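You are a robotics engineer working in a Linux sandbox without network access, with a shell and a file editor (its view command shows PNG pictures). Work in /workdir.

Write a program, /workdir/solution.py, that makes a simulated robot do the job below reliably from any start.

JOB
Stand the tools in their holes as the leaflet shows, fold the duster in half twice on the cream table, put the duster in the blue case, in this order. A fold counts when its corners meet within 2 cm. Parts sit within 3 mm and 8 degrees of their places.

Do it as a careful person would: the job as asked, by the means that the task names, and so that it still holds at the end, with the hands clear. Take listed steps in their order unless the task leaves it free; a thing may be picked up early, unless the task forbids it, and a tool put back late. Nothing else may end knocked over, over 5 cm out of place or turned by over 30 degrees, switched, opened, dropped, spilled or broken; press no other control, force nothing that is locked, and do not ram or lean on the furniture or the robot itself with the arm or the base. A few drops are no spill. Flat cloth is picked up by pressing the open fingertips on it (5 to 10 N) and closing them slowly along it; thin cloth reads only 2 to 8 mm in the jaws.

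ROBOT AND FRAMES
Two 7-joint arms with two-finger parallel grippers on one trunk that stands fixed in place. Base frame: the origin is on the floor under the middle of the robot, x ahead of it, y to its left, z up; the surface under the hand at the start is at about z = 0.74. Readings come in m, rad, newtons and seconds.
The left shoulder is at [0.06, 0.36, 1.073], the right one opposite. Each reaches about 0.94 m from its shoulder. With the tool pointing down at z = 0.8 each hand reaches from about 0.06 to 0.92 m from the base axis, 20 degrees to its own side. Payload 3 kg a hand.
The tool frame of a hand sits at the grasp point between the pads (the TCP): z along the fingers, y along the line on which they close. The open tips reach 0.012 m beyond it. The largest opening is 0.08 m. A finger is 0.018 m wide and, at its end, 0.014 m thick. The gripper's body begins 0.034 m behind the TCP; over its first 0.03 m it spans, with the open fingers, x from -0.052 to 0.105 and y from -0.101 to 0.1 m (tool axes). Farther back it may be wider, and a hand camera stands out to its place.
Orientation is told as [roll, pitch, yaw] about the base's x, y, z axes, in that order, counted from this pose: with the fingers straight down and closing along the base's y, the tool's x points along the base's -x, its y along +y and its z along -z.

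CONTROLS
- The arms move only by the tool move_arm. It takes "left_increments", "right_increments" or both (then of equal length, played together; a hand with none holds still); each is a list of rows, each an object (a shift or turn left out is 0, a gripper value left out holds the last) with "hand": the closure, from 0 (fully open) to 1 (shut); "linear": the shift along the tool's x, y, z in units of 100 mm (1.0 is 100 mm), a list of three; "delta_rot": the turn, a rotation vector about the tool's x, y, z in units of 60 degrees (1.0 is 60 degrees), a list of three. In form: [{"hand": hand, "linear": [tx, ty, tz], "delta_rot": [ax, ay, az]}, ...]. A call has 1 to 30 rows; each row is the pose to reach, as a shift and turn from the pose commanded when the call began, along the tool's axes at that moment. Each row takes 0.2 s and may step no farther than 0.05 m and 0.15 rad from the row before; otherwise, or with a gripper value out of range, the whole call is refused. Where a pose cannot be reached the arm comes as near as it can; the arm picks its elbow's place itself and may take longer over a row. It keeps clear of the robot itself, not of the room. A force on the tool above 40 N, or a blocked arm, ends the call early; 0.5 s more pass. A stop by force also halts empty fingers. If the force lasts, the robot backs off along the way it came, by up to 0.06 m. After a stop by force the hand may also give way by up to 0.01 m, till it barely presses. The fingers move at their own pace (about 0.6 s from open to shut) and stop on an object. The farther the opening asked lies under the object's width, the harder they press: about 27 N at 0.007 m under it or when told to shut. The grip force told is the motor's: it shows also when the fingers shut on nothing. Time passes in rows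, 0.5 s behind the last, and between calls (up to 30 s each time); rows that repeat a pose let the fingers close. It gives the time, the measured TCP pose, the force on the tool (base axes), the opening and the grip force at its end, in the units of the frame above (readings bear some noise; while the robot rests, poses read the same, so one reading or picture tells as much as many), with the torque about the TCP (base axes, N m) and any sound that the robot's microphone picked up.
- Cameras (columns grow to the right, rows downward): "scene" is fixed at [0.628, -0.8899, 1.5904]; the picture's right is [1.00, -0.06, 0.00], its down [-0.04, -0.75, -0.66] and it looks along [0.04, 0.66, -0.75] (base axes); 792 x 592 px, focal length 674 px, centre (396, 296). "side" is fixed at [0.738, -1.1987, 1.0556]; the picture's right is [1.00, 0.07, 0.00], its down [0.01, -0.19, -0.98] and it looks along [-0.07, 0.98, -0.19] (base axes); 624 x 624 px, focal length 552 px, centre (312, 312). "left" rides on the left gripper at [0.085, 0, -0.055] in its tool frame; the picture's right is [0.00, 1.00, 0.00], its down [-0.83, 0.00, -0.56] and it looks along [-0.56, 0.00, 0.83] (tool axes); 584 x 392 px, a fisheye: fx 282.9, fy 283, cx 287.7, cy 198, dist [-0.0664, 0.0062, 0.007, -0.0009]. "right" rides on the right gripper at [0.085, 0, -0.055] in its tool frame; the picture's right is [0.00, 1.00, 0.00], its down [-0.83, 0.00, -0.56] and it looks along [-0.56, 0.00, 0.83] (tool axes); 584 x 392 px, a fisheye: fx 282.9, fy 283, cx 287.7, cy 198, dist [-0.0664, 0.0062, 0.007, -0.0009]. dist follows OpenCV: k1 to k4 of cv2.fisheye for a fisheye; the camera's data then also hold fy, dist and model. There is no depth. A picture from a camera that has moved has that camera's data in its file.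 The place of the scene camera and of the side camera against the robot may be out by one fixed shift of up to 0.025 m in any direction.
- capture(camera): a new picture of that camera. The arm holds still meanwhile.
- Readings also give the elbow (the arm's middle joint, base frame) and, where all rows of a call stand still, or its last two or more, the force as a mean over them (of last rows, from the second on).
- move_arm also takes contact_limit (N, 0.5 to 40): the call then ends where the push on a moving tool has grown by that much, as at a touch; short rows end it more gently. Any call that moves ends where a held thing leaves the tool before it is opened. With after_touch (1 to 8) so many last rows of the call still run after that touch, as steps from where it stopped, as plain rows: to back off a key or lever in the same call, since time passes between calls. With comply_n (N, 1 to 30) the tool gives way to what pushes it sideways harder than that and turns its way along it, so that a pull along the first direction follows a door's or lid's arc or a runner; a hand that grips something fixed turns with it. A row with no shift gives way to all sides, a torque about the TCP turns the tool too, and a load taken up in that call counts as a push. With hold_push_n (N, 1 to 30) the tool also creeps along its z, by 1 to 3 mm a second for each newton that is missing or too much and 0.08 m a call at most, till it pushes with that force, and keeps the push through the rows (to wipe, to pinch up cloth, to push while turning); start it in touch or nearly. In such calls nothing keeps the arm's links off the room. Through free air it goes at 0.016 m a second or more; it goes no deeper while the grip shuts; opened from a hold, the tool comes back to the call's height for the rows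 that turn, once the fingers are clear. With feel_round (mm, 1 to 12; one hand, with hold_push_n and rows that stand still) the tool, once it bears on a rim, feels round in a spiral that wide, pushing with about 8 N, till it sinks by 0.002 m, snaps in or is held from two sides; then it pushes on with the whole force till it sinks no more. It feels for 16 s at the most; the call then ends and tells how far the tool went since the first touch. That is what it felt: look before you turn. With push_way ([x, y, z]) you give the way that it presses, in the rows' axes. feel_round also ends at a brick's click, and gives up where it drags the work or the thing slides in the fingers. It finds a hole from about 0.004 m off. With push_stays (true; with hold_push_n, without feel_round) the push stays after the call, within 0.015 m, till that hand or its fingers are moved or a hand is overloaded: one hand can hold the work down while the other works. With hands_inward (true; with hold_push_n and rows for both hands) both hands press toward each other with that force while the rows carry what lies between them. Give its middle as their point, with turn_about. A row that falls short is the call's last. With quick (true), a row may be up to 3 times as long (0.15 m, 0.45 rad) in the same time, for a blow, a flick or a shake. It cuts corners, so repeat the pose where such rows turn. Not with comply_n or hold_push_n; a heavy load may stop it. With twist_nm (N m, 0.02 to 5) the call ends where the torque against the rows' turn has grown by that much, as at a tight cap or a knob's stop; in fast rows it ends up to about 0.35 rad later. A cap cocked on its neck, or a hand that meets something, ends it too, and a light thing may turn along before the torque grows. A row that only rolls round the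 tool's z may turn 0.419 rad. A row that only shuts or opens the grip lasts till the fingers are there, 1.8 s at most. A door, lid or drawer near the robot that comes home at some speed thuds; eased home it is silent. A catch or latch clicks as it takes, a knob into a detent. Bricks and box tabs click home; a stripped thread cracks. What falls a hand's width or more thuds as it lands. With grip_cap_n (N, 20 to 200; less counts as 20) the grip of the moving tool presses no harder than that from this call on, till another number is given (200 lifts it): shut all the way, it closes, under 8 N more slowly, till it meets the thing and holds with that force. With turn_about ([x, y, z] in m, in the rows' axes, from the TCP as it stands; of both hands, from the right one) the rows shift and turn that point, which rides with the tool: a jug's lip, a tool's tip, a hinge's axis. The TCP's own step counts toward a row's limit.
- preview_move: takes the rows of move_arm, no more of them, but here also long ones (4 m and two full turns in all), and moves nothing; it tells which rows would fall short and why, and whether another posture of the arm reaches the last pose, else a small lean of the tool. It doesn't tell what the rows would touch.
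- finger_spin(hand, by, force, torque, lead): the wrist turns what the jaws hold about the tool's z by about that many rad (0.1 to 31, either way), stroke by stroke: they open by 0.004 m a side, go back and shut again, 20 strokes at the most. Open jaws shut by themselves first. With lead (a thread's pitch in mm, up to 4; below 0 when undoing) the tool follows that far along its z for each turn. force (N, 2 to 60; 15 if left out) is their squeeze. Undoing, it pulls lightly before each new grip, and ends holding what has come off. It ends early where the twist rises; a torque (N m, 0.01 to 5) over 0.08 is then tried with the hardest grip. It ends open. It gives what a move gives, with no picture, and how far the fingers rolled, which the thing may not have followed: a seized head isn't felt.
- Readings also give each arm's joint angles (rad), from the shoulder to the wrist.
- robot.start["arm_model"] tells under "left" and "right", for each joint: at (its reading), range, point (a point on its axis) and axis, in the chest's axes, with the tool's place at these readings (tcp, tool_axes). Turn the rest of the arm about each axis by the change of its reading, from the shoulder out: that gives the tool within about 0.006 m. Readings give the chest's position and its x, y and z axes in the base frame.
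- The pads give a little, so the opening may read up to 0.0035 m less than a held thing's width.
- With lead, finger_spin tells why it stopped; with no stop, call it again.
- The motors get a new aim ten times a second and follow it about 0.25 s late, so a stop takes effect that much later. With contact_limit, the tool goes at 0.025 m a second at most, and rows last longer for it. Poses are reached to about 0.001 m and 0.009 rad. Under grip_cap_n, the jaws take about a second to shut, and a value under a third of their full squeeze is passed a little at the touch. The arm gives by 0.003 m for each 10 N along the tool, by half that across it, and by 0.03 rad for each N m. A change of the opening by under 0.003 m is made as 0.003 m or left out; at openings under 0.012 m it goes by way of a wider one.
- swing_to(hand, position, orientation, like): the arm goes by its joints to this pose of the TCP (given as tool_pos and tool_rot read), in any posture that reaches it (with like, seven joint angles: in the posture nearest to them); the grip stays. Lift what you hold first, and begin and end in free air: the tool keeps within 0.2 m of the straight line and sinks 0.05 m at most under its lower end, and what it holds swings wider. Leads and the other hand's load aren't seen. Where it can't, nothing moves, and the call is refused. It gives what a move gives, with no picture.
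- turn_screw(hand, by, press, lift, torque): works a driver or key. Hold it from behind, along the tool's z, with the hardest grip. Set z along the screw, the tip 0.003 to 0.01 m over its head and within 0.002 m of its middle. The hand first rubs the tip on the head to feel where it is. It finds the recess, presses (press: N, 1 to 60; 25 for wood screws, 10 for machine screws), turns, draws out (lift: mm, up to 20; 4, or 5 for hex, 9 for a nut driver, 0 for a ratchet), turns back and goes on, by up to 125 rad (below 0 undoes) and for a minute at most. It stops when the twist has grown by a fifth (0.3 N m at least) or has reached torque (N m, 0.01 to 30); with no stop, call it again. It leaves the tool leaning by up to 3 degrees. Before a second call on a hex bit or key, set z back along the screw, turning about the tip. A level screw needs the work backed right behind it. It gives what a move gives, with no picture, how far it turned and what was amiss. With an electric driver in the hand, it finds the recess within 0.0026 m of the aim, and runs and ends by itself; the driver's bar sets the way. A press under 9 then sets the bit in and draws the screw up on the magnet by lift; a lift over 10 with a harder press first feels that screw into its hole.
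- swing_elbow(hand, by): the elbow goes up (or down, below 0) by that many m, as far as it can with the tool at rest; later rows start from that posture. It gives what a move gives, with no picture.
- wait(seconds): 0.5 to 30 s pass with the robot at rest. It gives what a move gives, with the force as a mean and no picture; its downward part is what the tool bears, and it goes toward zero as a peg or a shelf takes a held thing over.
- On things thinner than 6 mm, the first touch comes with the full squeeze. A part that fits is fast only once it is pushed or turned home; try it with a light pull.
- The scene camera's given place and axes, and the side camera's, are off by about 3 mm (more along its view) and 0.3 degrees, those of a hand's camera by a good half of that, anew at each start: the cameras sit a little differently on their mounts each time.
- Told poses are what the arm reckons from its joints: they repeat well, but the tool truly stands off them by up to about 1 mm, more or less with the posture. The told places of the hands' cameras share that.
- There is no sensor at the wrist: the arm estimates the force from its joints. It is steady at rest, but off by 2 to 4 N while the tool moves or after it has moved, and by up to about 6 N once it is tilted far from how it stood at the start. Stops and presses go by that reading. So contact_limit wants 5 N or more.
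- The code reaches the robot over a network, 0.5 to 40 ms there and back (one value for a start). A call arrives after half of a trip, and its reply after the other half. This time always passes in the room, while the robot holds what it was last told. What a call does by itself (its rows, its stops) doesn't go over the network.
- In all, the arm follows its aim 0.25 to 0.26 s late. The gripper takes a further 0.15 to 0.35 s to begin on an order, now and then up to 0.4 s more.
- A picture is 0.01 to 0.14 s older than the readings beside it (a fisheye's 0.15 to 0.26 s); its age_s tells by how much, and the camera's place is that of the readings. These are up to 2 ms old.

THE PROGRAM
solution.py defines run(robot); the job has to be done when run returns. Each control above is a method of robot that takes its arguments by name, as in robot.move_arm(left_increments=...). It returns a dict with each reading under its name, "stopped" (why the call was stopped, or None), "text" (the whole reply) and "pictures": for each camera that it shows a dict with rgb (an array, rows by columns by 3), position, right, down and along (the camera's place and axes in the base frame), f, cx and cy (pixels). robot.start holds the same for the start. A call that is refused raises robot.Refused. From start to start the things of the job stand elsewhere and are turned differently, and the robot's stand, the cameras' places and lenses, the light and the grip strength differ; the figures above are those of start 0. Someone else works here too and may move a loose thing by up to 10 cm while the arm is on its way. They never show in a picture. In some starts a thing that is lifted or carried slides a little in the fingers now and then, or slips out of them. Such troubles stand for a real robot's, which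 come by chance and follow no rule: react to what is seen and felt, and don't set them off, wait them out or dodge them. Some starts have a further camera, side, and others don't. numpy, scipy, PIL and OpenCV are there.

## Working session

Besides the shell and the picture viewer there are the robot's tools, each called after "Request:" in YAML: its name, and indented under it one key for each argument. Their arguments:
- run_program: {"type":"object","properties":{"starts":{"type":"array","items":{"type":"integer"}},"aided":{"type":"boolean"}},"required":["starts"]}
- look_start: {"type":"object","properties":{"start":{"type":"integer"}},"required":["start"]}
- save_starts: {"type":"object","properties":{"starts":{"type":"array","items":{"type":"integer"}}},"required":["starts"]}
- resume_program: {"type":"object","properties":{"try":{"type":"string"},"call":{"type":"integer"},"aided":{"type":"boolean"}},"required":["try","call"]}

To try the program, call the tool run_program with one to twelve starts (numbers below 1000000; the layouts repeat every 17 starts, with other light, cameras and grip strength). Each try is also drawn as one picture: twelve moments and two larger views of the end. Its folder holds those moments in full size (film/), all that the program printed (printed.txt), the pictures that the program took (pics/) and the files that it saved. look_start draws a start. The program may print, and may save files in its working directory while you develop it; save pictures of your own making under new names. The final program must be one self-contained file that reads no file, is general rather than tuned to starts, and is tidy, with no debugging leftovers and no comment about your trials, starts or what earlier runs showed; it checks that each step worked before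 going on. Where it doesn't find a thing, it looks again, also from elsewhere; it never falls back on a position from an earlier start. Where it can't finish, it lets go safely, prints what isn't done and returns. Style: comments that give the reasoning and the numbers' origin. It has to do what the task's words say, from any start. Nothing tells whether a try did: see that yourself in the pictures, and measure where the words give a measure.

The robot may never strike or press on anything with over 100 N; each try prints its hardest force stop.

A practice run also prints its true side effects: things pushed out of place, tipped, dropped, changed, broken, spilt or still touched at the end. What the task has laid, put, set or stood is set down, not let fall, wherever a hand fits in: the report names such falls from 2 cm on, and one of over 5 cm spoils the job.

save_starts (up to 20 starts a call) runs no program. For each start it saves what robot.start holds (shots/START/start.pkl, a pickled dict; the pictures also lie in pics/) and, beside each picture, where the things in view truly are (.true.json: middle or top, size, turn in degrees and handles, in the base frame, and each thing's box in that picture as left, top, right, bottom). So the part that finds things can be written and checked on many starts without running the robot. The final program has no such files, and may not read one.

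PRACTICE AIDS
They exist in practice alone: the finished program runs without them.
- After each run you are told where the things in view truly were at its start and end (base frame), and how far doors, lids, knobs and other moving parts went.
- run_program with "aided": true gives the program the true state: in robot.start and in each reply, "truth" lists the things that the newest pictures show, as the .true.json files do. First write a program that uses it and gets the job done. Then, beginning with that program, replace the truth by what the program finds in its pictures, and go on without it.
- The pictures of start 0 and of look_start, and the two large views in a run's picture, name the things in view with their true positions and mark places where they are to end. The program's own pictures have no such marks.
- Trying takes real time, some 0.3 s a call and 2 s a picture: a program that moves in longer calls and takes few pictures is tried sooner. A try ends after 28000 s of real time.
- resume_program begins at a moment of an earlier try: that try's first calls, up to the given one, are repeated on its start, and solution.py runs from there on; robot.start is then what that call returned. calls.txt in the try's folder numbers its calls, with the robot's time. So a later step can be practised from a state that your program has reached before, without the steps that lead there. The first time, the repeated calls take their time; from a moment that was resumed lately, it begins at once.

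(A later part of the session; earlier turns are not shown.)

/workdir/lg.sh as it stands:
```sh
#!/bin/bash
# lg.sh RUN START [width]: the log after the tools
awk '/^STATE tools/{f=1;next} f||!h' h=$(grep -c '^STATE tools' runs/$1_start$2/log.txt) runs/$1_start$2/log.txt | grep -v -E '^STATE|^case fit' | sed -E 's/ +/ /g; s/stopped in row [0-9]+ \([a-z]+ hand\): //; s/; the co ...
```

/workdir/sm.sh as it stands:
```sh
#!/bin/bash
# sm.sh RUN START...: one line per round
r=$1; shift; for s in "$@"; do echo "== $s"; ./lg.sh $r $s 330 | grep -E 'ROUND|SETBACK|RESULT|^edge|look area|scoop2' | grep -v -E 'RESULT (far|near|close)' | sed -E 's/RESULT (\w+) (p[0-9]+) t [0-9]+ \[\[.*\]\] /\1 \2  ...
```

```bash
cd /workdir; cat src/50_tools.py src/60_case.py; cat dev/state.py
```

```text
# ----------------------------------------------------------------------------
# Step 1: the tools
# ----------------------------------------------------------------------------

CARRY_Z = 0.85      # a carried tool's foot: over the tallest of the others even if it slides by 2 cm
HOVER_Z = 0.865     # the empty hand's TCP: the fingertips are 25 mm over the tallest tool


def tip_depth(lean):
    """How far the fingertips' lowest edge lies under the TCP; a finger is 0.018 m wide."""
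    return TIP * np.cos(np.radians(lean)) + 0.009 * abs(np.sin(np.radians(lean)))


def hand_clearance(p, R, opening, standing):
    """The least gap between the hand at (p, R) and standing tools, given as (tool, foot).
    The fingers spread outwards towards the palm."""
    if not standing:
        return 1.0
    radius = np.concatenate([tool.r[::-6] for tool, _ in standing])
    x, y, z = ((np.vstack([foot + tool.z[::-6, None] * UP for tool, foot in standing]) - p) @ R).T
    rim = radius * abs(R[2, 0])     # by so much a leaning palm comes nearer to a top's edge
    outer = opening / 2 + 0.015 + 0.7 * np.clip(-z, 0, None)
    return min(np.max([low - x - radius, x - high - radius, abs(y) - half - radius, z - front - rim], axis=0).min()
               for low, high, half, front in (*HAND_PARTS, (-0.011, 0.011, outer, TIP)))


class ToolStep:
    def __init__(self, bench):
        self.bench, self.arm = bench, bench.right
        self.waiting = {}       # {tool: foot} of the tools that are not yet in their holes
        self.ruled_out = []     # (tool, place) where a close look did not show that tool
        self.done = []

    def seat(self, tool):
        return self.bench.case.seat(tool)

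    def others(self, tool):
        return [(t, self.seat(t)) for t in self.done] + [item for item in self.waiting.items() if item[0] is not tool]

    def search(self, shift=0.0):
        """Finds the tools that are still to be moved, in views from three sides."""
        bench, table = self.bench, self.bench.table
        views = [bench.look(table.point(u + shift, v + shift, z), table.yaw + yaw, lean) for u, v, z, yaw, lean in
                 ((-0.02, 0.31, 1.02, 0, -10), (0.14, 0.22, 1.05, 90, -15), (0.30, 0.29, 1.04, 180, -10))]
        bench.table = fit_table(views, table) or table
        bench.leaflet = find_leaflet(views, table) or bench.leaflet
        places = table.grid((0.003, 0.42), (0.003, WALL_V), 0.003).reshape(-1, 3)
        for tool in self.done:
            places = places[np.linalg.norm((places - self.seat(tool))[:, :2], axis=1) > 0.018]
        self.waiting = find_tools(views, [t for t in TOOLS if t not in self.done], places, self.ruled_out)

    def best_yaw(self, tool, p, lean, bonus=lambda yaw: 0):
        """The yaw that leaves the hand at p the most room, as (worth, yaw).
        5 mm are room enough; beyond that an easy wrist counts for more."""
        bench, arm, others, best = self.bench, self.arm, self.others(tool), (-1.0, None)
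        high = at(p, CARRY_Z + 0.045)
        for yaw in range(0, 360, 10):
            R = pose(yaw, lean)
            if arm.yaw_free(yaw, p) and arm.reaches(p, R) and arm.reaches(p + 0.05 * UP, R):
                worth = min(hand_clearance(p, R, tool.opening, others), 0.005,
                            bench.room(p, R) - 0.003, bench.room(high, R) - 0.003)
                worth += bonus(yaw) - 3e-6 * abs(arm.wrist_turn(yaw, p) - 30)
                best = max(best, (worth, yaw), key=lambda b: b[0])
        return best

    def plan_release(self, tool, rise, lean):
        """(worth, yaw, TCP's height) at the hole. The tool goes home, or as far as the fingertips
        allow; where the hand is cramped it is let go 10 mm deep and sinks the other 10 itself."""
        seat = self.seat(tool)

        def hole_in_sight(yaw):
            """The camera, behind the hand, should not have a seated tool before the hole."""
            return -0.0015 * any(unit(seat - self.seat(t)) @ heading(yaw) > 0.75 for t in self.done)

        plans = []
        for foot_z, cost in ((HOLE_FLOOR_Z, 0.0), (RIM_Z - 0.010, 0.001)):
            z = max(foot_z + rise, RIM_Z + tip_depth(lean) + 0.001)
            worth, yaw = self.best_yaw(tool, at(seat, z), lean, hole_in_sight)
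            plans.append((worth - cost, yaw, z))
            if worth > 0.004:
                break
        return max(plans, key=lambda plan: plan[0])

    def plan_grip(self, tool, foot):
        """How to hold the tool so that the hand clears its neighbours both where it stands and
        at its hole: (TCP over the foot, lean, yaw). The hand leans only about the line on which
        it closes, which leaves the tool upright. A deep grip is best: it outlasts a slide."""
        best = (-0.5, None)
        for lean in (0, 10, -10, 20, -20, 30, -30, -40):
            for rise in tool.grips:
                cost = 0.25 * (rise - tool.grips[0]) + 3e-5 * abs(lean)
                own_top = (tool.height - rise) * np.cos(np.radians(lean)) + tool.r[-1] * abs(np.sin(np.radians(lean)))
                if own_top > 0.0315 or 0.022 - cost < best[0]:
                    continue    # its top would meet the palm, or this grip cannot be the best
                pick, yaw = self.best_yaw(tool, foot + rise * UP, lean)
                place = self.plan_release(tool, rise, lean)[0]
                worth = pick + place + 4 * min(pick, place, 0.003) - cost
                if worth > best[0]:
                    best = worth, (rise, lean, yaw)
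                    dev = pick, place  #DEV
        if best[1] is None:
            raise Setback(f'the {tool.name} is out of reach')
        log('grip', tool.name, '%.3f %d %d' % best[1], 'room %.4f %.4f' % dev)  #DEV
        return best[1]

    def close_views(self, p, last_yaw):
        """Two views at a right angle from over p, which shows between the fingers."""
        bench, arm, p = self.bench, self.arm, at(p, HOVER_Z)

        def nearest(wanted, period):
            clear = [a for a in range(0, 360, 10) if arm.yaw_free(a, p) and bench.room(p, arm.leant(p, pose(a))) > 0.008]
            return min(clear or [arm.bearing(p)],
                       key=lambda a: abs(wrap(a - wanted, 0, period)) + 0.02 * abs(arm.wrist_turn(a, p) - 45))

        views, last_yaw = [], nearest(last_yaw, 360)
        for yaw in (nearest(last_yaw + 90, 180), last_yaw):
            bench.travel(arm, p, arm.leant(p, pose(yaw)), MAX_OPENING, over=HOVER_Z)
            views.append(bench.view(arm))
        return views

    def pick(self, tool):
        """Takes the standing tool; returns the TCP's height over its foot and the hand's lean."""
        bench, arm, near = self.bench, self.arm, self.waiting[tool]
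        views = self.close_views(near, self.plan_grip(tool, near)[2])
        foot = pin_down(views, tool, near)
        alike = [likeness([view], tool, foot[None], UP, 0.002, 0.002)[0] for view in views]
        log('pin', tool.name, foot, np.round(alike, 2), TRUTH.get(tool.name, {}).get('centre'))  #DEV
        if np.mean(alike) < 0.6 or min(alike) < 0.3:
            self.ruled_out.append((tool, near))
            raise Setback(f'the {tool.name} is not where it seemed to be')
        rise, lean, yaw = self.plan_grip(tool, foot)
        p, R = foot + rise * UP, pose(yaw, lean)
        bench.travel(arm, at(p, HOVER_Z + 0.01), arm.leant(at(p, HOVER_Z + 0.01), R), tool.opening, over=HOVER_Z)
        arm.go(to(at(p, foot[2] + tool.height + 0.022), R, rows=3))
        # A fingertip may come down on the block or the case; the grip is then that much higher.
        slow = at(p, max(p[2], RIM_Z + tip_depth(lean) + 0.004))
        if not arm.attempt(to(slow, R, rows=8), to(p, R, rows=1 + int((slow[2] - p[2]) / 0.003)), contact_limit=6):
            log('touch', arm.p - p, arm.force)  #DEV
            if arm.p[2] - foot[2] > tool.grips[-1]:
                raise Setback(f'the hand met something over the {tool.name}')
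            p = at(p, arm.p[2] + 0.002)
        arm.attempt(to(p, R), to(opening=0.0), to())
        rise = arm.p[2] - foot[2]
        log('grasp', arm.width, arm.p - p, arm.force)  #DEV
        if abs(arm.width + 0.0005 - tool.width_at(rise)) > 0.0035:
            raise Setback(f'the {tool.name} is not between the pads')
        del self.waiting[tool]
        up = at(arm.p, CARRY_Z + rise)
        arm.attempt(to(arm.p + 0.02 * UP, rows=3), to(arm.p + 0.05 * UP), to(up, arm.leant(up, R)), step=0.03)
        return rise, lean

    def check_held(self, tool):
        if self.arm.width < 0.003:      # the thinnest part of any tool reads 0.006
            raise Setback(f'the {tool.name} has slipped out')

    def sight_hole(self, tool, rise, R):
        """Hovers over the tool's hole and measures it afresh: the case may have been moved."""
        bench, arm = self.bench, self.arm
        hole = bench.case.holes()[tool.hole]
        over = at(hole, CARRY_Z + rise)
        bench.travel(arm, over, arm.leant(over, R), over=over[2])
        holes = find_holes(bench.view(arm), bench.case, [t.hole for t in TOOLS if t not in self.done])
        log('holes', {k: np.round((h - bench.case.holes()[k])[:2] * 1000, 1) for k, h in holes.items()})  #DEV
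        T = TRUTH.get(tool.name); T and log('inhand', tool.name.split()[-1], np.round((arm.p - rise * UP + tool.height / 2 * UP - T['centre']) * 1000, 1), T['tilt'], arm.width)  #DEV
        if tool.hole not in holes:
            return None
        bench.case.centre += level(holes[tool.hole] - hole)
        return holes[tool.hole]

    def insert(self, tool, hole, rise, R, lowest):
        """Lowers the held tool into the hole. True if it was felt to go in."""
        arm, on_rim = self.arm, RIM_Z + rise
        arm.go(to(at(hole, on_rim + 0.035), R, rows=2))     # a tool that has slid hangs lower
        arm.attempt(to(at(hole, on_rim + 0.008), R, rows=6), to(at(hole, on_rim - 0.004), R, rows=5),
                    to(at(hole, lowest), R, rows=5), contact_limit=5)
        stop = arm.p[2]
        log('down', 'foot %.4f' % (arm.p[2] - rise), arm.force, arm.width, (arm.p - hole)[:2])  #DEV
        self.check_held(tool)
        if stop < on_rim - 0.007:
            return True
        arm.attempt(to(rows=10), hold_push_n=6, feel_round=3, push_way=(arm.R.T @ -UP).tolist())
        log('feel', 'foot %.4f' % (arm.p[2] - rise), arm.force, arm.width, (arm.p - hole)[:2], arm.stopped)  #DEV
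        return arm.p[2] < stop - 0.007

    def let_go(self, tool):
        arm = self.arm
        arm.attempt(to(opening=max(tool.opening, arm.width)), to(), to())
        up = at(arm.p, max(HOVER_Z + 0.01, arm.p[2] + 0.05))
        arm.attempt(to(arm.p + 0.045 * UP, rows=3), to(up, arm.leant(up, arm.R)), to(opening=MAX_OPENING))

    def missing(self):
        """The tools that do not show in their holes, in a slanting view square to the strip."""
        bench, arm = self.bench, self.arm
        if not bench.measure_case(bench.case):
            bench.find_case()
        over = at(bench.case.holes().mean(0), TRAVEL_Z)
        yaw = min((bench.case.yaw + 90, bench.case.yaw - 90), key=lambda a: abs(arm.wrist_turn(a, over) - 45))
        bench.travel(arm, over, arm.leant(over, pose(yaw)), MAX_OPENING)
        view = bench.view(arm)
        log('seated', ['%.2f' % shows_seated(view, t, self.seat(t)) for t in TOOLS])  #DEV
        return [t for t in TOOLS if shows_seated(view, t, self.seat(t)) < 0.5]

    def move(self, tool):
        rise, lean = self.pick(tool)
        for _ in range(3):
            self.check_held(tool)
            _, yaw, lowest = self.plan_release(tool, rise, lean)
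            R = pose(self.arm.bearing(self.seat(tool)) if yaw is None else yaw, lean)
            hole = self.sight_hole(tool, rise, R)
            if hole is not None:
                break
            log('CASE LOST')  #DEV
            self.bench.find_case()
        else:
            raise Setback(f'the hole for the {tool.name} does not show')
        felt = self.insert(tool, hole, rise, R, lowest)
        self.let_go(tool)
        # A tool that has slid in the fingers stops early although it is home; a picture tells.
        if not felt and tool in self.missing():
            raise Setback(f'the {tool.name} did not go into its hole')
        self.done.append(tool)

    def run(self):
        self.search()
        for tool in TOOLS:
            for attempt in range(4):
                try:
                    if tool not in self.waiting:
                        raise Setback(f'the {tool.name} was not found')
                    self.move(tool)
                    break
                except Setback as setback:
                    log('SETBACK %.0f' % self.arm.time, setback)  #DEV
                    self.let_go(tool)
                    self.search(0.02 * (attempt % 2))
        log('FINAL', [t.name for t in self.missing()])  #DEV


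# ----------------------------------------------------------------------------
# Sliding the case. It stands on the only part of the table that both arms reach,
# so it is slid aside for the folding and afterwards back to where it stood.
# ----------------------------------------------------------------------------

WALL_GRIP_Z = RIM_Z - 0.001     # 13 mm of the wall lie between the pads
WALL_OPENING = 0.02
# Places on the walls' middle line, far enough from the strip for the palm to miss the
# tools, and the yaw against the case's at which the fingers close across the wall.
WALL_GRIPS = ([(x, -0.1175, 0) for x in (0.0, -0.06, 0.06)]
              + [(x, y, 90) for x in (-0.0935, 0.0935) for y in (-0.03, -0.085)])


def case_route(case, goal, turning_place, long_way=False):
    """Places of the case on its way, 15 mm or 5 degrees apart. It turns only where there is room."""
    spin = wrap(goal.yaw - case.yaw)
    spin -= 360 * np.sign(spin) * long_way
    stops = [np.r_[case.centre[:2], case.yaw], np.r_[goal.centre[:2], case.yaw + spin]]
    if abs(spin) > 20:
        stops[1:1] = np.r_[turning_place[:2], case.yaw], np.r_[turning_place[:2], case.yaw + spin]
    route = [case]
    for a, b in zip(stops, stops[1:]):
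        count = 1 + int(max(span(a, b) / 0.015, abs(b[2] - a[2]) / 5))
        route += [Case(*x) for x in np.linspace(a, b, count + 1)[1:]]
    return route


def plan_slide(bench, goal, free=lambda p: 0.0):
    """The hand's poses for the wall grip that takes the case farthest towards the goal.
    free(p) is a bonus for grips with nothing beside the wall."""
    arm, case, best = bench.right, bench.case, (-9.0, None)
    ways = (False, True) if abs(wrap(goal.yaw - case.yaw)) > 150 else (False,)
    for route in (case_route(case, goal, bench.table.point(0.41, 0.15), way) for way in ways):
        for (x, y, across), flip, lean in itertools.product(WALL_GRIPS, (0, 180), (0, 15, -15, 30, -30)):
            poses = [(c.point(x, y, WALL_GRIP_Z), pose(c.yaw + across + flip, lean)) for c in route]
            if hand_clearance(*poses[0], WALL_OPENING, case.standing()) < 0.008:
                continue
            wrist = np.unwrap([arm.wrist_turn(split(R)[1], p) for p, R in poses], period=360)
            fine = [arm.reaches(p, R) and -100 <= w <= 190 and bench.room(p, R) > 0.01
                    for (p, R), w in zip(poses, wrist)]
            count = (fine + [False]).index(False)
            worth = count / len(poses) - 0.002 * abs(lean) - 0.1 * np.hypot(x, y) + free(poses[0][0])
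            if count > 1 and worth > best[0]:
                best = worth, poses[:count]
                dev = x, y, flip, lean, count, len(poses)  #DEV
    if best[1] is None:
        raise Setback('no wall of the case can be reached')
    log('slide plan', dev)  #DEV
    return best[1]


def slide_case(bench, goal, free=lambda p: 0.0):
    """Slides the case by one of its walls until a picture shows it at the goal."""
    arm = bench.right
    for tries in range(6):
        # The case twists in the fingers by some degrees, so the last few are not worth many tries.
        if span(bench.case.centre, goal.centre) < 0.01 + 0.004 * tries and abs(wrap(bench.case.yaw - goal.yaw)) < 5 + 4 * tries:
            return
        poses = plan_slide(bench, goal, free)
        p, R = poses[0]
        bench.travel(arm, at(p, RIM_Z + 0.025), R, WALL_OPENING)
        if arm.attempt(to(p, R, rows=8), contact_limit=6):
            arm.attempt(to(opening=0.0), to())
            log('wall', arm.width, arm.force)  #DEV
            if 0.002 < arm.width < 0.009:       # the wall is 4 to 5 mm thick
                wall = arm.width
                arm.attempt(*(to(p, R) for p, R in poses[1:]), to())
                # The case lags in a turn and pries the fingers (0.018 m wide) apart, which tells by how much.
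                lag = np.degrees(np.arcsin(np.clip((arm.width - wall) / 0.018, 0, 0.4)))
                turned = wrap(split(poses[-1][1])[1] - split(poses[max(-len(poses), -12)][1])[1])
                if lag > 4 and abs(turned) > 4:
                    arm.attempt(to(R=turn(UP, np.sign(turned) * lag) @ arm.R, rows=4), to())
                log('lag', lag, turned)  #DEV
                log('slid', arm.width, arm.force, arm.p - poses[-1][0])  #DEV
        # The case has moved with the hand as far as that got.
        reached = min(poses, key=lambda q: span(q[0], arm.p) + 0.002 * angle_between(q[1], arm.R))
        spin = split(reached[1])[1] - split(poses[0][1])[1]
        centre = reached[0] + turn(UP, spin) @ (bench.case.centre - poses[0][0])
        arm.attempt(to(opening=WALL_OPENING), to(), to(arm.p + 0.03 * UP, rows=2))
        if not bench.measure_case(Case(*centre[:2], bench.case.yaw + spin)):
            bench.find_case()
        log('case at', bench.table.uv(bench.case.centre), wrap(bench.case.yaw - bench.table.yaw), 'expected', bench.table.uv(centre), '%.0f s' % arm.time)  #DEV
    raise Setback('the case could not be slid to its place')

STATE=None
def mark(b,tag,home=None):
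    c=lambda x:x and [float(x.centre[0]),float(x.centre[1]),float(x.yaw)]
    t=lambda x:[float(x.corner[0]),float(x.corner[1]),float(x.yaw)]
    b.right.wait(0.5)
    log('STATE',tag,repr(dict(time=float(b.right.time),table=t(b.table),leaflet=b.leaflet and t(b.leaflet.frame),case=c(b.case),home=c(home),mount=b.mount['right'].round(5).tolist(),
        tint={k:None if v is None else [float(x) for x in v] for k,v in b.tint.items()})))
def start(robot):
    b=Bench(robot)
    if STATE:
        S=min(STATE,key=lambda s:abs(s['time']-robot.start['time']));b.table=Table(S['table'][:2],S['table'][2]);b.leaflet=S['leaflet'] and Leaflet(S['leaflet'][:2],S['leaflet'][2]);b.case=Case(*S['case'])
        b.mount['right']=np.array(S['mount']);b.tint={k:None if v is None else np.array(v,np.float32) for k,v in S['tint'].items()}
        D=DusterStep(b)
        if S['home']: D.home=Case(*S['home'])
        return b,D,S['tag']
    v=b.survey();b.find_case(v);b.calibrate();ToolStep(b).run();D=DusterStep(b);mark(b,'tools',D.home);return b,D,'tools'
```

```bash
cd /workdir; N=40 ./sm.sh 072 123 124 125 126 127 128
```

```text
== 123
p31 0.32 p33 0.20 p34 0.16 
 330 p36 0.06 p37 0.16 
 357 p38 0.19 p39 0.19 
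 390 p40 0.24 e False 0.226 
 441 p41 0.45 e False 0.190 
 500 p42 0.41 e False 0.277 
 555 p43 0.77 e True 0.293 
 611 p44 1.00 p45 0.51 fold1 p45 [305 155] 1 fill 0.93 pairs [10 20] landed p50 max 25 xy 23 p51 0.25 fold2 p51 [150 152] -1 fill 0.93 max 21 xy 18 p56 0.27 case p56 [162 154] 0 fill 0.93 max 30 xy 30 ! corners have parted in the case 
 828 p60 0.27 p61 0.28 
 880 p62 0.27 e False 0.209 
 966 p63 0.30 e False 0.232 
 1024 p64 0.91 e False 0.260 
 1072 p65 0.99 p66 0.51 fold1 p66 [306 156] 1 fill 0.91 pairs [ 4 18] landed p71 max 31 xy 26 p72 0.26 fold2 p72 [154 155] 1 fill 0.93 max 35 xy 35 p75 0.25 case p75 [152 150] 3 fill 0.93 max 27 xy 27 

== 124
p29 0.19 p31 0.15 p32 0.12 
 299 p34 0.06 p35 0.12 
 325 p36 0.18 p37 0.17 
 364 p38 0.28 e False 0.196 
 420 p39 0.30 e False 0.221 
 484 p40 0.42 e False 0.250 
 538 p41 0.97 p42 0.51 fold1 p42 [302 157] 1 fill 0.92 pairs [2 6] landed p47 max 12 xy 11 p48 0.26 fold2 p48 [155 158] -3 fill 0.91 max 12 xy 11 p51 0.26 case p51 [152 154] 0 fill 0.94 max 12 xy 11 

== 125
p29 0.19 p31 0.08 p32 0.14 
 350 p34 0.06 p35 0.14 
 378 p36 0.26 e False 0.219 
 431 p37 0.45 e False 0.251 
 494 p38 0.97 p39 0.51 fold1 p39 [305 156] 1 fill 0.91 pairs [6 6] landed p44 max 15 xy 11 p45 0.26 fold2 p45 [154 154] 0 fill 0.93 max 14 xy 11 p48 0.25 case p48 [153 154] 8 fill 0.93 max 19 xy 6 

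== 126
p29 0.19 p31 0.16 p32 0.12 
 289 p34 0.08 p35 0.12 
 316 p36 0.21 p37 0.19 
 349 p38 0.26 e False 0.196 
 409 p39 0.57 e False 0.214 
 468 p40 0.79 e False 0.246 ! right lost 
 524 p41 0.27 e False 0.262 ! left lost 
 588 p42 0.24 e False 0.191 
 649 p43 0.32 e False 0.225 
 706 p44 0.31 e False 0.197 ! left lost 
 774 p45 0.32 e False 0.216 
 833 p46 0.55 e False 0.201 
 897 p47 0.88 e False 0.226 
 957 p48 0.86 e True 0.292 
 1010 p49 0.97 p50 0.50 fold1 p50 [300 154] -1 fill 0.94 pairs [ 9 34] ! corners of the first fold do not meet 
 1088 p53 0.50 e False 0.284 
 1142 p54 0.64 e False 0.249 

== 127
p29 0.32 p31 0.20 p32 0.20 
 313 p34 0.05 p35 0.20 
 341 p36 0.19 p37 0.18 
 372 p38 0.28 e False 0.277 
 423 p39 0.68 e False 0.258 
 488 p40 0.99 ! right arm did not get where it should 
 535 p41 0.94 p42 0.52 fold1 p42 [310 157] 1 fill 0.92 pairs [ 8 44] landed p47 max 45 xy 43 p48 0.23 fold2 p48 [146 156] 0 fill 0.85 max 46 xy 42 ! second fold is not a plain square 
 646 p49 0.22 p50 0.24 
 684 p51 0.28 e False 0.226 
 742 p52 0.58 e True 0.283 
 797 p53 0.96 p54 0.50 fold1 p54 [303 159] 0 fill 0.89 pairs [ 3 14] ! strip does not stand out as it should 
 878 p57 0.49 e False 0.286 
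 937 p58 1.01 p59 0.52 fold1 p59 [306 157] 1 fill 0.93 pairs [4 5] landed p64 max 18 xy 9 p65 0.25 fold2 p65 [150 150] -1 fill 0.95 max 16 xy 8 p69 0.26 case p69 [152 152] 2 fill 0.96 max 14 xy 8 

== 128
p29 0.19 p31 0.16 p32 0.17 
 317 p36 0.08 p37 0.17 
 345 p38 0.18 p39 0.16 
 375 p40 0.28 e False 0.207 
 430 p41 0.30 e False 0.199 ! left lost 
 462 p42 0.31 e False 0.239 
 515 p43 0.37 e False 0.225 ! left lost SETBACK2 the left arm did not get where it should 
 580 p44 0.37 e False 0.212 
 659 p45 0.38 e False 0.296 
 716 p46 0.49 e False 0.198 
 774 p47 0.79 e False 0.200 
 826 p48 0.91 e False 0.255 
 881 p49 0.99 p50 0.51 fold1 p50 [302 157] 1 fill 0.93 pairs [ 4 23] landed p55 max 25 xy 20 p56 0.26 fold2 p56 [154 156] 0 fill 0.93 max 25 xy 20 p59 0.25 case p59 [151 159] 16 fill 0.89 max 21 xy 9 
```

```bash
cd /workdir; N=40 ./sm.sh 072 129 130 131 132 133 134
```

```text
== 129
p29 0.19 p31 0.16 p32 0.15 
 333 p34 0.06 p35 0.16 
 358 p36 0.13 p37 0.13 
 398 p38 0.33 e False 0.185 
 452 p39 0.42 e False 0.197 
 508 p40 0.73 e False 0.272 
 565 p41 0.79 e True 0.298 
 622 p42 1.01 p43 0.51 fold1 p43 [304 156] 0 fill 0.93 pairs [ 6 11] landed p48 max 14 xy 6 p49 0.25 fold2 p49 [152 148] -1 fill 0.94 max 14 xy 6 p52 0.25 case p52 [147 150] 3 fill 0.95 max 15 xy 5 

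== 130
p29 0.20 p31 0.19 p32 0.17 
 288 p34 0.10 p35 0.16 
 319 p36 0.15 p37 0.13 
 353 p38 0.26 e False 0.248 ! right arm did not get where it should 
 400 p39 0.26 e False 0.189 
 451 p40 0.38 e False 0.190 
 522 p41 0.50 e False 0.237 
 587 p42 0.78 e False 0.257 
 642 p43 0.77 e True 0.291 
 696 p44 1.00 p45 0.51 fold1 p45 [304 155] 1 fill 0.93 pairs [ 5 14] landed p50 max 14 xy 10 p51 0.26 fold2 p51 [152 154] 0 fill 0.95 max 14 xy 11 p54 0.26 case p54 [150 154] 0 fill 0.95 max 15 xy 12 

== 131
p29 0.25 p31 0.21 p32 0.19 
 305 p34 0.08 p35 0.19 
 334 p36 0.19 p37 0.18 
 369 p38 0.30 e False 0.222 
 421 p39 0.46 e False 0.189 
 481 p40 0.88 e False 0.266 
 537 p41 0.99 p42 0.51 fold1 p42 [304 156] 0 fill 0.93 pairs [ 4 11] landed p47 max 19 xy 9 p48 0.25 fold2 p48 [150 152] -1 fill 0.94 max 15 xy 9 p51 0.25 case p51 [151 152] 3 fill 0.95 max 16 xy 8 

== 132
p29 0.29 p31 0.23 p32 0.20 
 300 p34 0.08 p35 0.19 
 327 p36 0.27 e False 0.192 
 390 p37 0.55 e False 0.246 
 447 p38 0.90 ! right arm did not get where it should 
 494 p39 0.86 p40 0.49 fold1 p40 [306 158] 0 fill 0.87 pairs [16 38] ! first fold is not a plain strip 
 560 p41 0.48 e False 0.286 
 615 p42 1.01 p43 0.51 fold1 p43 [306 158] 0 fill 0.90 pairs [ 4 24] landed p48 max 29 xy 26 p49 0.25 fold2 p49 [150 154] 0 fill 0.93 max 30 xy 27 p53 0.25 case p53 [149 152] -1 fill 0.93 max 21 xy 20 

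== 133
p53 0.24 p55 0.21 p56 0.12 
 422 p58 0.12 p59 0.11 ! right hand cannot get at the duster 
 438 p60 0.21 p61 0.12 ! right hand cannot get at the duster 
 451 p62 0.21 p63 0.12 ! right hand cannot get at the duster 
 465 p64 0.21 p65 0.12 
 494 p66 0.22 p67 0.21 
 538 p68 0.21 e False 0.259 
 594 p69 0.40 e False 0.198 
 660 p70 0.59 e False 0.233 
 722 p71 0.86 e True 0.297 
 775 p72 1.00 p73 0.50 fold1 p73 [303 155] 0 fill 0.92 pairs [11 14] landed p78 max 25 xy 25 p79 0.24 fold2 p79 [146 150] 0 fill 0.93 max 23 xy 23 p82 0.26 case p82 [154 150] 0 fill 0.96 max 20 xy 17 

== 134
p29 0.28 p31 0.18 p32 0.20 
 319 p34 0.08 p35 0.19 
 351 p36 0.18 
 382 p37 0.28 e False 0.246 
 435 p38 0.35 e False 0.258 
 493 p39 0.54 e False 0.211 
 557 p40 0.84 e False 0.219 
 610 p41 0.82 e False 0.267 stuck 
 679 p42 0.80 e False 0.266 
 739 p43 0.99 p44 0.51 fold1 p44 [304 156] 0 fill 0.93 pairs [22 42] ! corners of the first fold do not meet 
 808 p46 0.51 e False 0.276 
 864 p47 0.99 e False 0.270 
 927 p48 0.99 p49 0.52 fold1 p49 [311 156] 1 fill 0.91 pairs [16 17] landed p54 max 21 xy 19 p55 0.25 fold2 p55 [154 152] 0 fill 0.92 max 21 xy 19 ! corners of the second fold do not meet 
 1070 p59 0.27 p60 0.26 
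 1108 p61 0.15 
 1136 p62 0.20 
```

```bash
cd /workdir; for s in 123 124 125 126 127 128 129 130 131 132 133 134; do echo "== $s"; ./lg.sh 072 $s 330 | grep -E 'RESULT (close|fold|case|landed)|^stroke' | sed -E 's/box \[[^]]*\] //; s/RESULT //; s/\. / /g' | sed -E 's/t [0-9]+ //' | cut -c1-200; done
```

```text
== 123
fold1 p45 [[-1, 100, -8], [-19, 92, -6], [282, 97, 1], [275, 94, 7]] [305 155.] 1 fill 0.93 pairs [10 20.]
closeS p46 [[-1, 100, -8], [-19, 92, -6], [282, 97, 1], [275, 94, 7]] est [-1 -3.] pairs [10 20.]
closeS p47 [[-1, 100, -8], [-19, 92, -6], [282, 97, 1], [275, 94, 7]] est [ 1 -1.] pairs [10 20.]
landed p50 [[121, 88, 1], [115, 86, 3], [133, 84, 5], [112, 94, 15]] max 25 xy 23
fold2 p51 [[121, 88, 1], [115, 86, 3], [133, 84, 5], [117, 89, 17]] [150 152.] -1 fill 0.93 max 21 xy 18
closeT p52 [[121, 88, 1], [115, 86, 3], [133, 84, 5], [117, 89, 17]] est [17 -3.] max 21 xy 18
stroke 1 [0.0813 0.1224] [ 0.014 -0.0027] z 0.0049 [-0.2 1.2 1.9]
closeT p53 [[121, 88, 1], [139, 81, 2], [116, 86, 2], [129, 87, 15]] est [ 4 -9.] max 23 xy 23
stroke 2 [0.0994 0.1261] [ 0.003 -0.0064] z 0.0048 [0.3 0.6 4.6]
closeT p54 [[139, 75, 1], [121, 88, 1], [116, 84, 2], [129, 81, 14]] est [ 5 -10.] max 25 xy 25
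case p56 [[364, 212, 5], [391, 200, 5], [393, 202, 6], [380, 205, 17]] [162 154.] 0 fill 0.93 max 30 xy 30
closeC p57 [[364, 212, 5], [391, 200, 5], [393, 202, 6], [380, 205, 17]] est [-5 14.] max 30 xy 30
stroke 0 [0.4031 0.1619] [-0.0036 0.0111] z 0.0070 [ 0.4 -0.5 0.5]
closeC p58 [[366, 212, 5], [391, 200, 5], [393, 202, 6], [379, 206, 18]] est [-4 13.] max 29 xy 29
stroke 1 [0.4021 0.1629] [-0.0027 0.0106] z 0.0059 [ 1.1 -1.4 1.7]
closeC p59 [[365, 217, 5], [392, 204, 5], [391, 200, 5], [380, 212, 18]] est [-16 3.] max 31 xy 31
fold1 p66 [[-15, 91, -8], [-15, 91, -4], [270, 105, 5], [277, 97, 19]] [306 156.] 1 fill 0.91 pairs [ 4 18.]
closeS p67 [[-15, 91, -8], [-15, 91, -4], [270, 105, 5], [277, 97, 19]] est [3 1.] pairs [ 4 18.]
closeS p68 [[-15, 91, -8], [-15, 91, -4], [270, 105, 5], [277, 97, 19]] est [ 0 -1.] pairs [ 4 18.]
landed p71 [[115, 93, 1], [121, 86, 15], [142, 90, 16], [141, 89, 18]] max 31 xy 26
fold2 p72 [[115, 93, 1], [150, 90, 7], [147, 88, 7], [124, 85, 11]] [154 155.] 1 fill 0.93 max 35 xy 35
closeT p73 [[115, 93, 1], [150, 90, 7], [147, 88, 7], [124, 85, 11]] est [-0 -3.] max 35 xy 35
case p75 [[396, 194, 5], [371, 194, 8], [369, 194, 9], [395, 199, 11]] [152 150.] 3 fill 0.93 max 27 xy 27
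closeC p76 [[396, 194, 5], [371, 194, 8], [369, 194, 9], [395, 199, 11]] est [-1 1.] max 27 xy 27
== 124
fold1 p42 [[-18, 95, -3], [-17, 95, -1], [277, 98, 1], [279, 92, 2]] [302 157.] 1 fill 0.92 pairs [2 6.]
closeS p43 [[-18, 95, -3], [-17, 95, -1], [277, 98, 1], [279, 92, 2]] est [-1 -2.] pairs [2 6.]
closeS p44 [[-18, 95, -3], [-17, 95, -1], [277, 98, 1], [279, 92, 2]] est [ 1 -4.] pairs [2 6.]
landed p47 [[127, 85, 1], [126, 81, 3], [136, 79, 4], [131, 79, 6]] max 12 xy 11
fold2 p48 [[127, 85, 1], [126, 81, 3], [136, 79, 4], [131, 79, 6]] [155 158.] -3 fill 0.91 max 12 xy 11
closeT p49 [[127, 85, 1], [126, 81, 3], [136, 79, 4], [131, 79, 6]] est [-1 -1.] max 12 xy 11
case p51 [[376, 187, 5], [376, 191, 7], [372, 198, 8], [377, 198, 10]] [152 154.] 0 fill 0.94 max 12 xy 11
closeC p52 [[376, 187, 5], [376, 191, 7], [372, 198, 8], [377, 198, 10]] est [-2 -1.] max 12 xy 11
== 125
fold1 p39 [[-19, 89, -2], [-14, 89, 1], [279, 96, 2], [281, 91, 4]] [305 156.] 1 fill 0.91 pairs [6 6.]
closeS p40 [[-19, 89, -2], [-14, 89, 1], [279, 96, 2], [281, 91, 4]] est [-1 -0.] pairs [6 6.]
closeS p41 [[-19, 89, -2], [-14, 89, 1], [279, 96, 2], [281, 91, 4]] est [-3 -1.] pairs [6 6.]
landed p44 [[130, 86, 1], [130, 83, 3], [141, 85, 9], [140, 85, 11]] max 15 xy 11
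fold2 p45 [[130, 86, 1], [130, 83, 3], [141, 85, 8], [140, 85, 10]] [154 154.] 0 fill 0.93 max 14 xy 11
closeT p46 [[130, 86, 1], [130, 83, 3], [141, 85, 8], [140, 85, 10]] est [ 0 -1.] max 14 xy 11
case p48 [[363, 191, 5], [361, 195, 8], [358, 194, 22], [360, 195, 23]] [153 154.] 8 fill 0.93 max 19 xy 6
closeC p49 [[363, 191, 5], [361, 195, 8], [358, 194, 22], [360, 195, 23]] est [-0 0.] max 19 xy 6
== 126
fold1 p50 [[-22, 118, -18], [-10, 111, 13], [265, 95, 1], [274, 95, 2]] [300 154.] -1 fill 0.94 pairs [ 9 34.]
closeS p51 [[-22, 118, -18], [-10, 111, 13], [265, 95, 1], [274, 95, 2]] est [-1 -1.] pairs [ 9 34.]
closeS p52 [[-22, 118, -18], [-10, 111, 13], [265, 95, 1], [274, 95, 2]] est [ 1 -14.] pairs [ 9 34.]
== 127
fold1 p42 [[-6, 130, -26], [-16, 90, -12], [267, 97, 1], [274, 95, 1]] [310 157.] 1 fill 0.92 pairs [ 8 44.]
closeS p43 [[-6, 130, -26], [-16, 90, -12], [267, 97, 1], [274, 95, 1]] est [-1 1.] pairs [ 8 44.]
closeS p44 [[-6, 130, -26], [-16, 90, -12], [267, 97, 1], [274, 95, 1]] est [-2 -2.] pairs [ 8 44.]
landed p47 [[97, 77, 1], [89, 81, 1], [105, 76, 16], [93, 117, 23]] max 45 xy 43
fold2 p48 [[98, 76, 1], [89, 81, 1], [105, 76, 14], [93, 116, 23]] [146 156.] 0 fill 0.85 max 46 xy 42
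fold1 p54 [[-11, 94, -9], [-11, 96, -7], [280, 95, 1], [280, 109, 1]] [303 159.] 0 fill 0.89 pairs [ 3 14.]
closeS p55 [[-11, 94, -9], [-11, 96, -7], [280, 95, 1], [280, 109, 1]] est [ 0 -1.] pairs [ 3 14.]
closeS p56 [[-11, 94, -9], [-11, 96, -7], [280, 95, 1], [280, 109, 1]] est [-1 -2.] pairs [ 3 14.]
fold1 p59 [[-17, 96, 0], [-18, 93, 3], [281, 95, 1], [276, 93, 1]] [306 157.] 1 fill 0.93 pairs [4 5.]
closeS p60 [[-17, 96, 0], [-18, 93, 3], [281, 95, 1], [276, 93, 1]] est [-1 -3.] pairs [4 5.]
closeS p61 [[-17, 96, 0], [-18, 93, 3], [281, 95, 1], [276, 93, 1]] est [ 2 -3.] pairs [4 5.]
landed p64 [[114, 82, 1], [120, 84, 1], [122, 80, 13], [113, 83, 17]] max 18 xy 9
fold2 p65 [[114, 81, 1], [120, 84, 1], [122, 80, 12], [114, 83, 16]] [150 150.] -1 fill 0.95 max 16 xy 8
closeT p66 [[114, 81, 1], [120, 84, 1], [122, 80, 12], [114, 83, 16]] est [ 7 -5.] max 16 xy 8
stroke 1 [0.0799 0.1223] [ 0.0049 -0.0034] z 0.0048 [-0.7 2.4 3 ]
closeT p67 [[115, 80, 1], [120, 84, 1], [125, 79, 11], [117, 80, 15]] est [0 0.] max 15 xy 10
case p69 [[385, 192, 5], [386, 194, 6], [379, 198, 15], [385, 196, 18]] [152 152.] 2 fill 0.96 max 14 xy 8
closeC p70 [[385, 192, 5], [386, 194, 6], [379, 198, 15], [385, 196, 18]] est [-6 3.] max 14 xy 8
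== 128
fold1 p50 [[-12, 93, -11], [-12, 101, 10], [278, 91, 5], [280, 95, 5]] [302 157.] 1 fill 0.93 pairs [ 4 23.]
closeS p51 [[-12, 93, -11], [-12, 101, 10], [278, 91, 5], [280, 95, 5]] est [1 0.] pairs [ 4 23.]
closeS p52 [[-12, 93, -11], [-12, 101, 10], [278, 91, 5], [280, 95, 5]] est [-4 -8.] pairs [ 4 23.]
landed p55 [[128, 85, 1], [124, 83, 2], [141, 92, 4], [135, 88, 24]] max 25 xy 20
fold2 p56 [[143, 94, 1], [128, 85, 1], [126, 83, 2], [145, 85, 18]] [154 156.] 0 fill 0.93 max 25 xy 20
closeT p57 [[143, 94, 1], [128, 85, 1], [126, 83, 2], [145, 85, 18]] est [ 4 -2.] max 25 xy 20
case p59 [[359, 183, 6], [359, 185, 7], [353, 178, 17], [354, 185, 26]] [151 159.] 16 fill 0.89 max 21 xy 9
closeC p60 [[359, 183, 6], [359, 185, 7], [353, 178, 17], [354, 185, 26]] est [-2 2.] max 21 xy 9
== 129
fold1 p43 [[-16, 94, -4], [-17, 91, 7], [279, 95, 1], [277, 90, 5]] [304 156.] 0 fill 0.93 pairs [ 6 11.]
closeS p44 [[-16, 94, -4], [-17, 91, 7], [279, 95, 1], [277, 90, 5]] est [ 1 -2.] pairs [ 6 11.]
closeS p45 [[-16, 94, -4], [-17, 91, 7], [279, 95, 1], [277, 90, 5]] est [-1 -0.] pairs [ 6 11.]
landed p48 [[125, 84, 1], [122, 79, 4], [126, 79, 7], [122, 84, 15]] max 14 xy 6
fold2 p49 [[125, 84, 1], [122, 79, 4], [126, 79, 6], [122, 84, 15]] [152 148.] -1 fill 0.94 max 14 xy 6
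closeT p50 [[125, 84, 1], [122, 79, 4], [126, 79, 6], [122, 84, 15]] est [3 1.] max 14 xy 6
case p52 [[370, 192, 5], [371, 194, 8], [371, 197, 10], [373, 192, 20]] [147 150.] 3 fill 0.95 max 15 xy 5
closeC p53 [[370, 192, 5], [371, 194, 8], [371, 197, 10], [373, 192, 20]] est [-3 -2.] max 15 xy 5
== 130
fold1 p45 [[-15, 91, -10], [-20, 91, 3], [277, 97, 1], [277, 93, 3]] [304 155.] 1 fill 0.93 pairs [ 5 14.]
closeS p46 [[-15, 91, -10], [-20, 91, 3], [277, 97, 1], [277, 93, 3]] est [2 1.] pairs [ 5 14.]
closeS p47 [[-15, 91, -10], [-20, 91, 3], [277, 97, 1], [277, 93, 3]] est [ 0 -1.] pairs [ 5 14.]
landed p50 [[119, 90, 1], [118, 86, 2], [128, 85, 4], [125, 83, 12]] max 14 xy 10
fold2 p51 [[119, 90, 1], [118, 86, 2], [129, 84, 4], [124, 82, 12]] [152 154.] 0 fill 0.95 max 14 xy 11
closeT p52 [[119, 90, 1], [118, 86, 2], [129, 84, 4], [124, 82, 12]] est [-1 -2.] max 14 xy 11
case p54 [[388, 190, 5], [388, 193, 6], [381, 200, 9], [384, 200, 15]] [150 154.] 0 fill 0.95 max 15 xy 12
closeC p55 [[388, 190, 5], [388, 193, 6], [381, 200, 9], [384, 200, 15]] est [2 3.] max 15 xy 12
== 131
fold1 p42 [[-21, 91, -6], [-14, 99, -1], [275, 95, 1], [277, 92, 2]] [304 156.] 0 fill 0.93 pairs [ 4 11.]
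closeS p43 [[-21, 91, -6], [-14, 99, -1], [275, 95, 1], [277, 92, 2]] est [ 0 -1.] pairs [ 4 11.]
closeS p44 [[-21, 91, -6], [-14, 99, -1], [275, 95, 1], [277, 92, 2]] est [-7 -6.] pairs [ 4 11.]
landed p47 [[117, 85, 1], [119, 82, 2], [118, 87, 13], [123, 79, 18]] max 19 xy 9
fold2 p48 [[117, 85, 1], [119, 82, 2], [122, 83, 10], [124, 79, 13]] [150 152.] -1 fill 0.94 max 15 xy 9
closeT p49 [[117, 85, 1], [119, 82, 2], [122, 83, 10], [124, 79, 13]] est [0 0.] max 15 xy 9
case p51 [[384, 200, 5], [384, 202, 6], [384, 202, 16], [380, 207, 19]] [151 152.] 3 fill 0.95 max 16 xy 8
closeC p52 [[384, 200, 5], [384, 202, 6], [384, 202, 16], [380, 207, 19]] est [-2 -1.] max 16 xy 8
== 132
fold1 p40 [[-22, 122, -18], [-10, 99, 9], [264, 94, 1], [279, 91, 4]] [306 158.] 0 fill 0.87 pairs [16 38.]
fold1 p43 [[-17, 114, -15], [-22, 92, -5], [272, 94, 1], [270, 91, 1]] [306 158.] 0 fill 0.90 pairs [ 4 24.]
closeS p44 [[-17, 114, -15], [-22, 92, -5], [272, 94, 1], [270, 91, 1]] est [ 3 -0.] pairs [ 4 24.]
closeS p45 [[-17, 114, -15], [-22, 92, -5], [272, 94, 1], [270, 91, 1]] est [ 1 -1.] pairs [ 4 24.]
landed p48 [[118, 84, 1], [115, 80, 1], [128, 83, 4], [123, 105, 14]] max 29 xy 26
fold2 p49 [[118, 84, 1], [115, 79, 1], [127, 82, 4], [123, 105, 14]] [150 154.] 0 fill 0.93 max 30 xy 27
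closeT p50 [[118, 84, 1], [115, 79, 1], [127, 82, 4], [123, 105, 14]] est [ 2 -25.] max 30 xy 27
stroke 1 [0.0889 0.1416] [ 0.0013 -0.0215] z 0.0050 [1.8 3.9 1.3]
closeT p51 [[118, 84, 1], [113, 72, 1], [123, 67, 1], [119, 82, 12]] est [5 1.] max 20 xy 18
case p53 [[386, 192, 5], [388, 205, 5], [384, 212, 6], [386, 194, 17]] [149 152.] -1 fill 0.93 max 21 xy 20
closeC p54 [[386, 192, 5], [388, 205, 5], [384, 212, 6], [386, 194, 17]] est [-2 16.] max 21 xy 20
stroke 2 [0.4189 0.1614] [-0.0013 0.0131] z 0.0051 [-2.7 -3.7 5.2]
closeC p55 [[386, 194, 5], [388, 206, 5], [384, 214, 6], [388, 206, 15]] est [0 9.] max 20 xy 20
== 133
fold1 p73 [[-17, 98, -9], [-26, 105, -7], [276, 96, 7], [263, 93, 12]] [303 155.] 0 fill 0.92 pairs [11 14.]
closeS p74 [[-17, 98, -9], [-26, 105, -7], [276, 96, 7], [263, 93, 12]] est [11 -2.] pairs [11 14.]
closeS p75 [[-17, 98, -9], [-26, 105, -7], [276, 96, 7], [263, 93, 12]] est [ 2 -11.] pairs [11 14.]
landed p78 [[117, 84, 7], [128, 87, 10], [104, 82, 10], [114, 91, 24]] max 25 xy 25
fold2 p79 [[117, 84, 6], [104, 81, 8], [127, 87, 9], [116, 88, 22]] [146 150.] 0 fill 0.93 max 23 xy 23
closeT p80 [[117, 84, 6], [104, 81, 8], [127, 87, 9], [116, 88, 22]] est [-1 -4.] max 23 xy 23
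case p82 [[390, 192, 8], [398, 196, 12], [381, 193, 14], [393, 191, 28]] [154 150.] 0 fill 0.96 max 20 xy 17
closeC p83 [[390, 192, 8], [398, 196, 12], [381, 193, 14], [393, 191, 28]] est [-6 10.] max 20 xy 17
stroke 2 [0.4216 0.1499] [-0.0045 0.0074] z 0.0048 [-0.3 -3.2 4 ]
closeC p84 [[390, 192, 8], [396, 199, 10], [379, 198, 12], [390, 199, 26]] est [-15 -1.] max 20 xy 17
stroke 0 [0.4281 0.1669] [-0.012 -0.0008] z 0.0073 [ 2 -1.2 0.3]
closeC p85 [[390, 192, 8], [396, 199, 10], [379, 198, 12], [390, 198, 26]] est [-14 -1.] max 19 xy 17
== 134
fold1 p44 [[-19, 93, -5], [11, 120, 6], [280, 95, 1], [274, 107, 18]] [304 156.] 0 fill 0.93 pairs [22 42.]
closeS p45 [[-19, 93, -5], [11, 120, 6], [280, 95, 1], [274, 107, 18]] est [ -1 -13.] pairs [22 42.]
fold1 p49 [[-19, 93, 9], [-4, 99, 11], [281, 95, 1], [275, 99, 16]] [311 156.] 1 fill 0.91 pairs [16 17.]
closeS p50 [[-19, 93, 9], [-4, 99, 11], [281, 95, 1], [275, 99, 16]] est [ 9 -0.] pairs [16 17.]
closeS p51 [[-19, 93, 9], [-4, 99, 11], [281, 95, 1], [275, 99, 16]] est [ 1 -1.] pairs [16 17.]
landed p54 [[127, 84, 1], [117, 100, 6], [122, 86, 13], [132, 89, 15]] max 21 xy 19
fold2 p55 [[127, 84, 1], [117, 100, 6], [123, 87, 14], [132, 89, 15]] [154 152.] 0 fill 0.92 max 21 xy 19
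closeT p56 [[127, 84, 1], [117, 100, 6], [123, 87, 14], [132, 89, 15]] est [ 23 -15.] max 21 xy 19
stroke 0 [0.0735 0.1345] [ 0.02 -0.0133] z 0.0070 [ 0.4 2.8 -0.4]
closeT p57 [[127, 84, 1], [117, 100, 6], [123, 87, 14], [132, 89, 15]] est [ 18 -17.] max 21 xy 19
stroke 1 [0.0775 0.137 ] [ 0.0158 -0.0154] z 0.0051 [0.6 3 2.2]
closeT p58 [[127, 84, 1], [119, 96, 8], [123, 85, 12], [133, 87, 16]] est [ 18 -14.] max 18 xy 16
```

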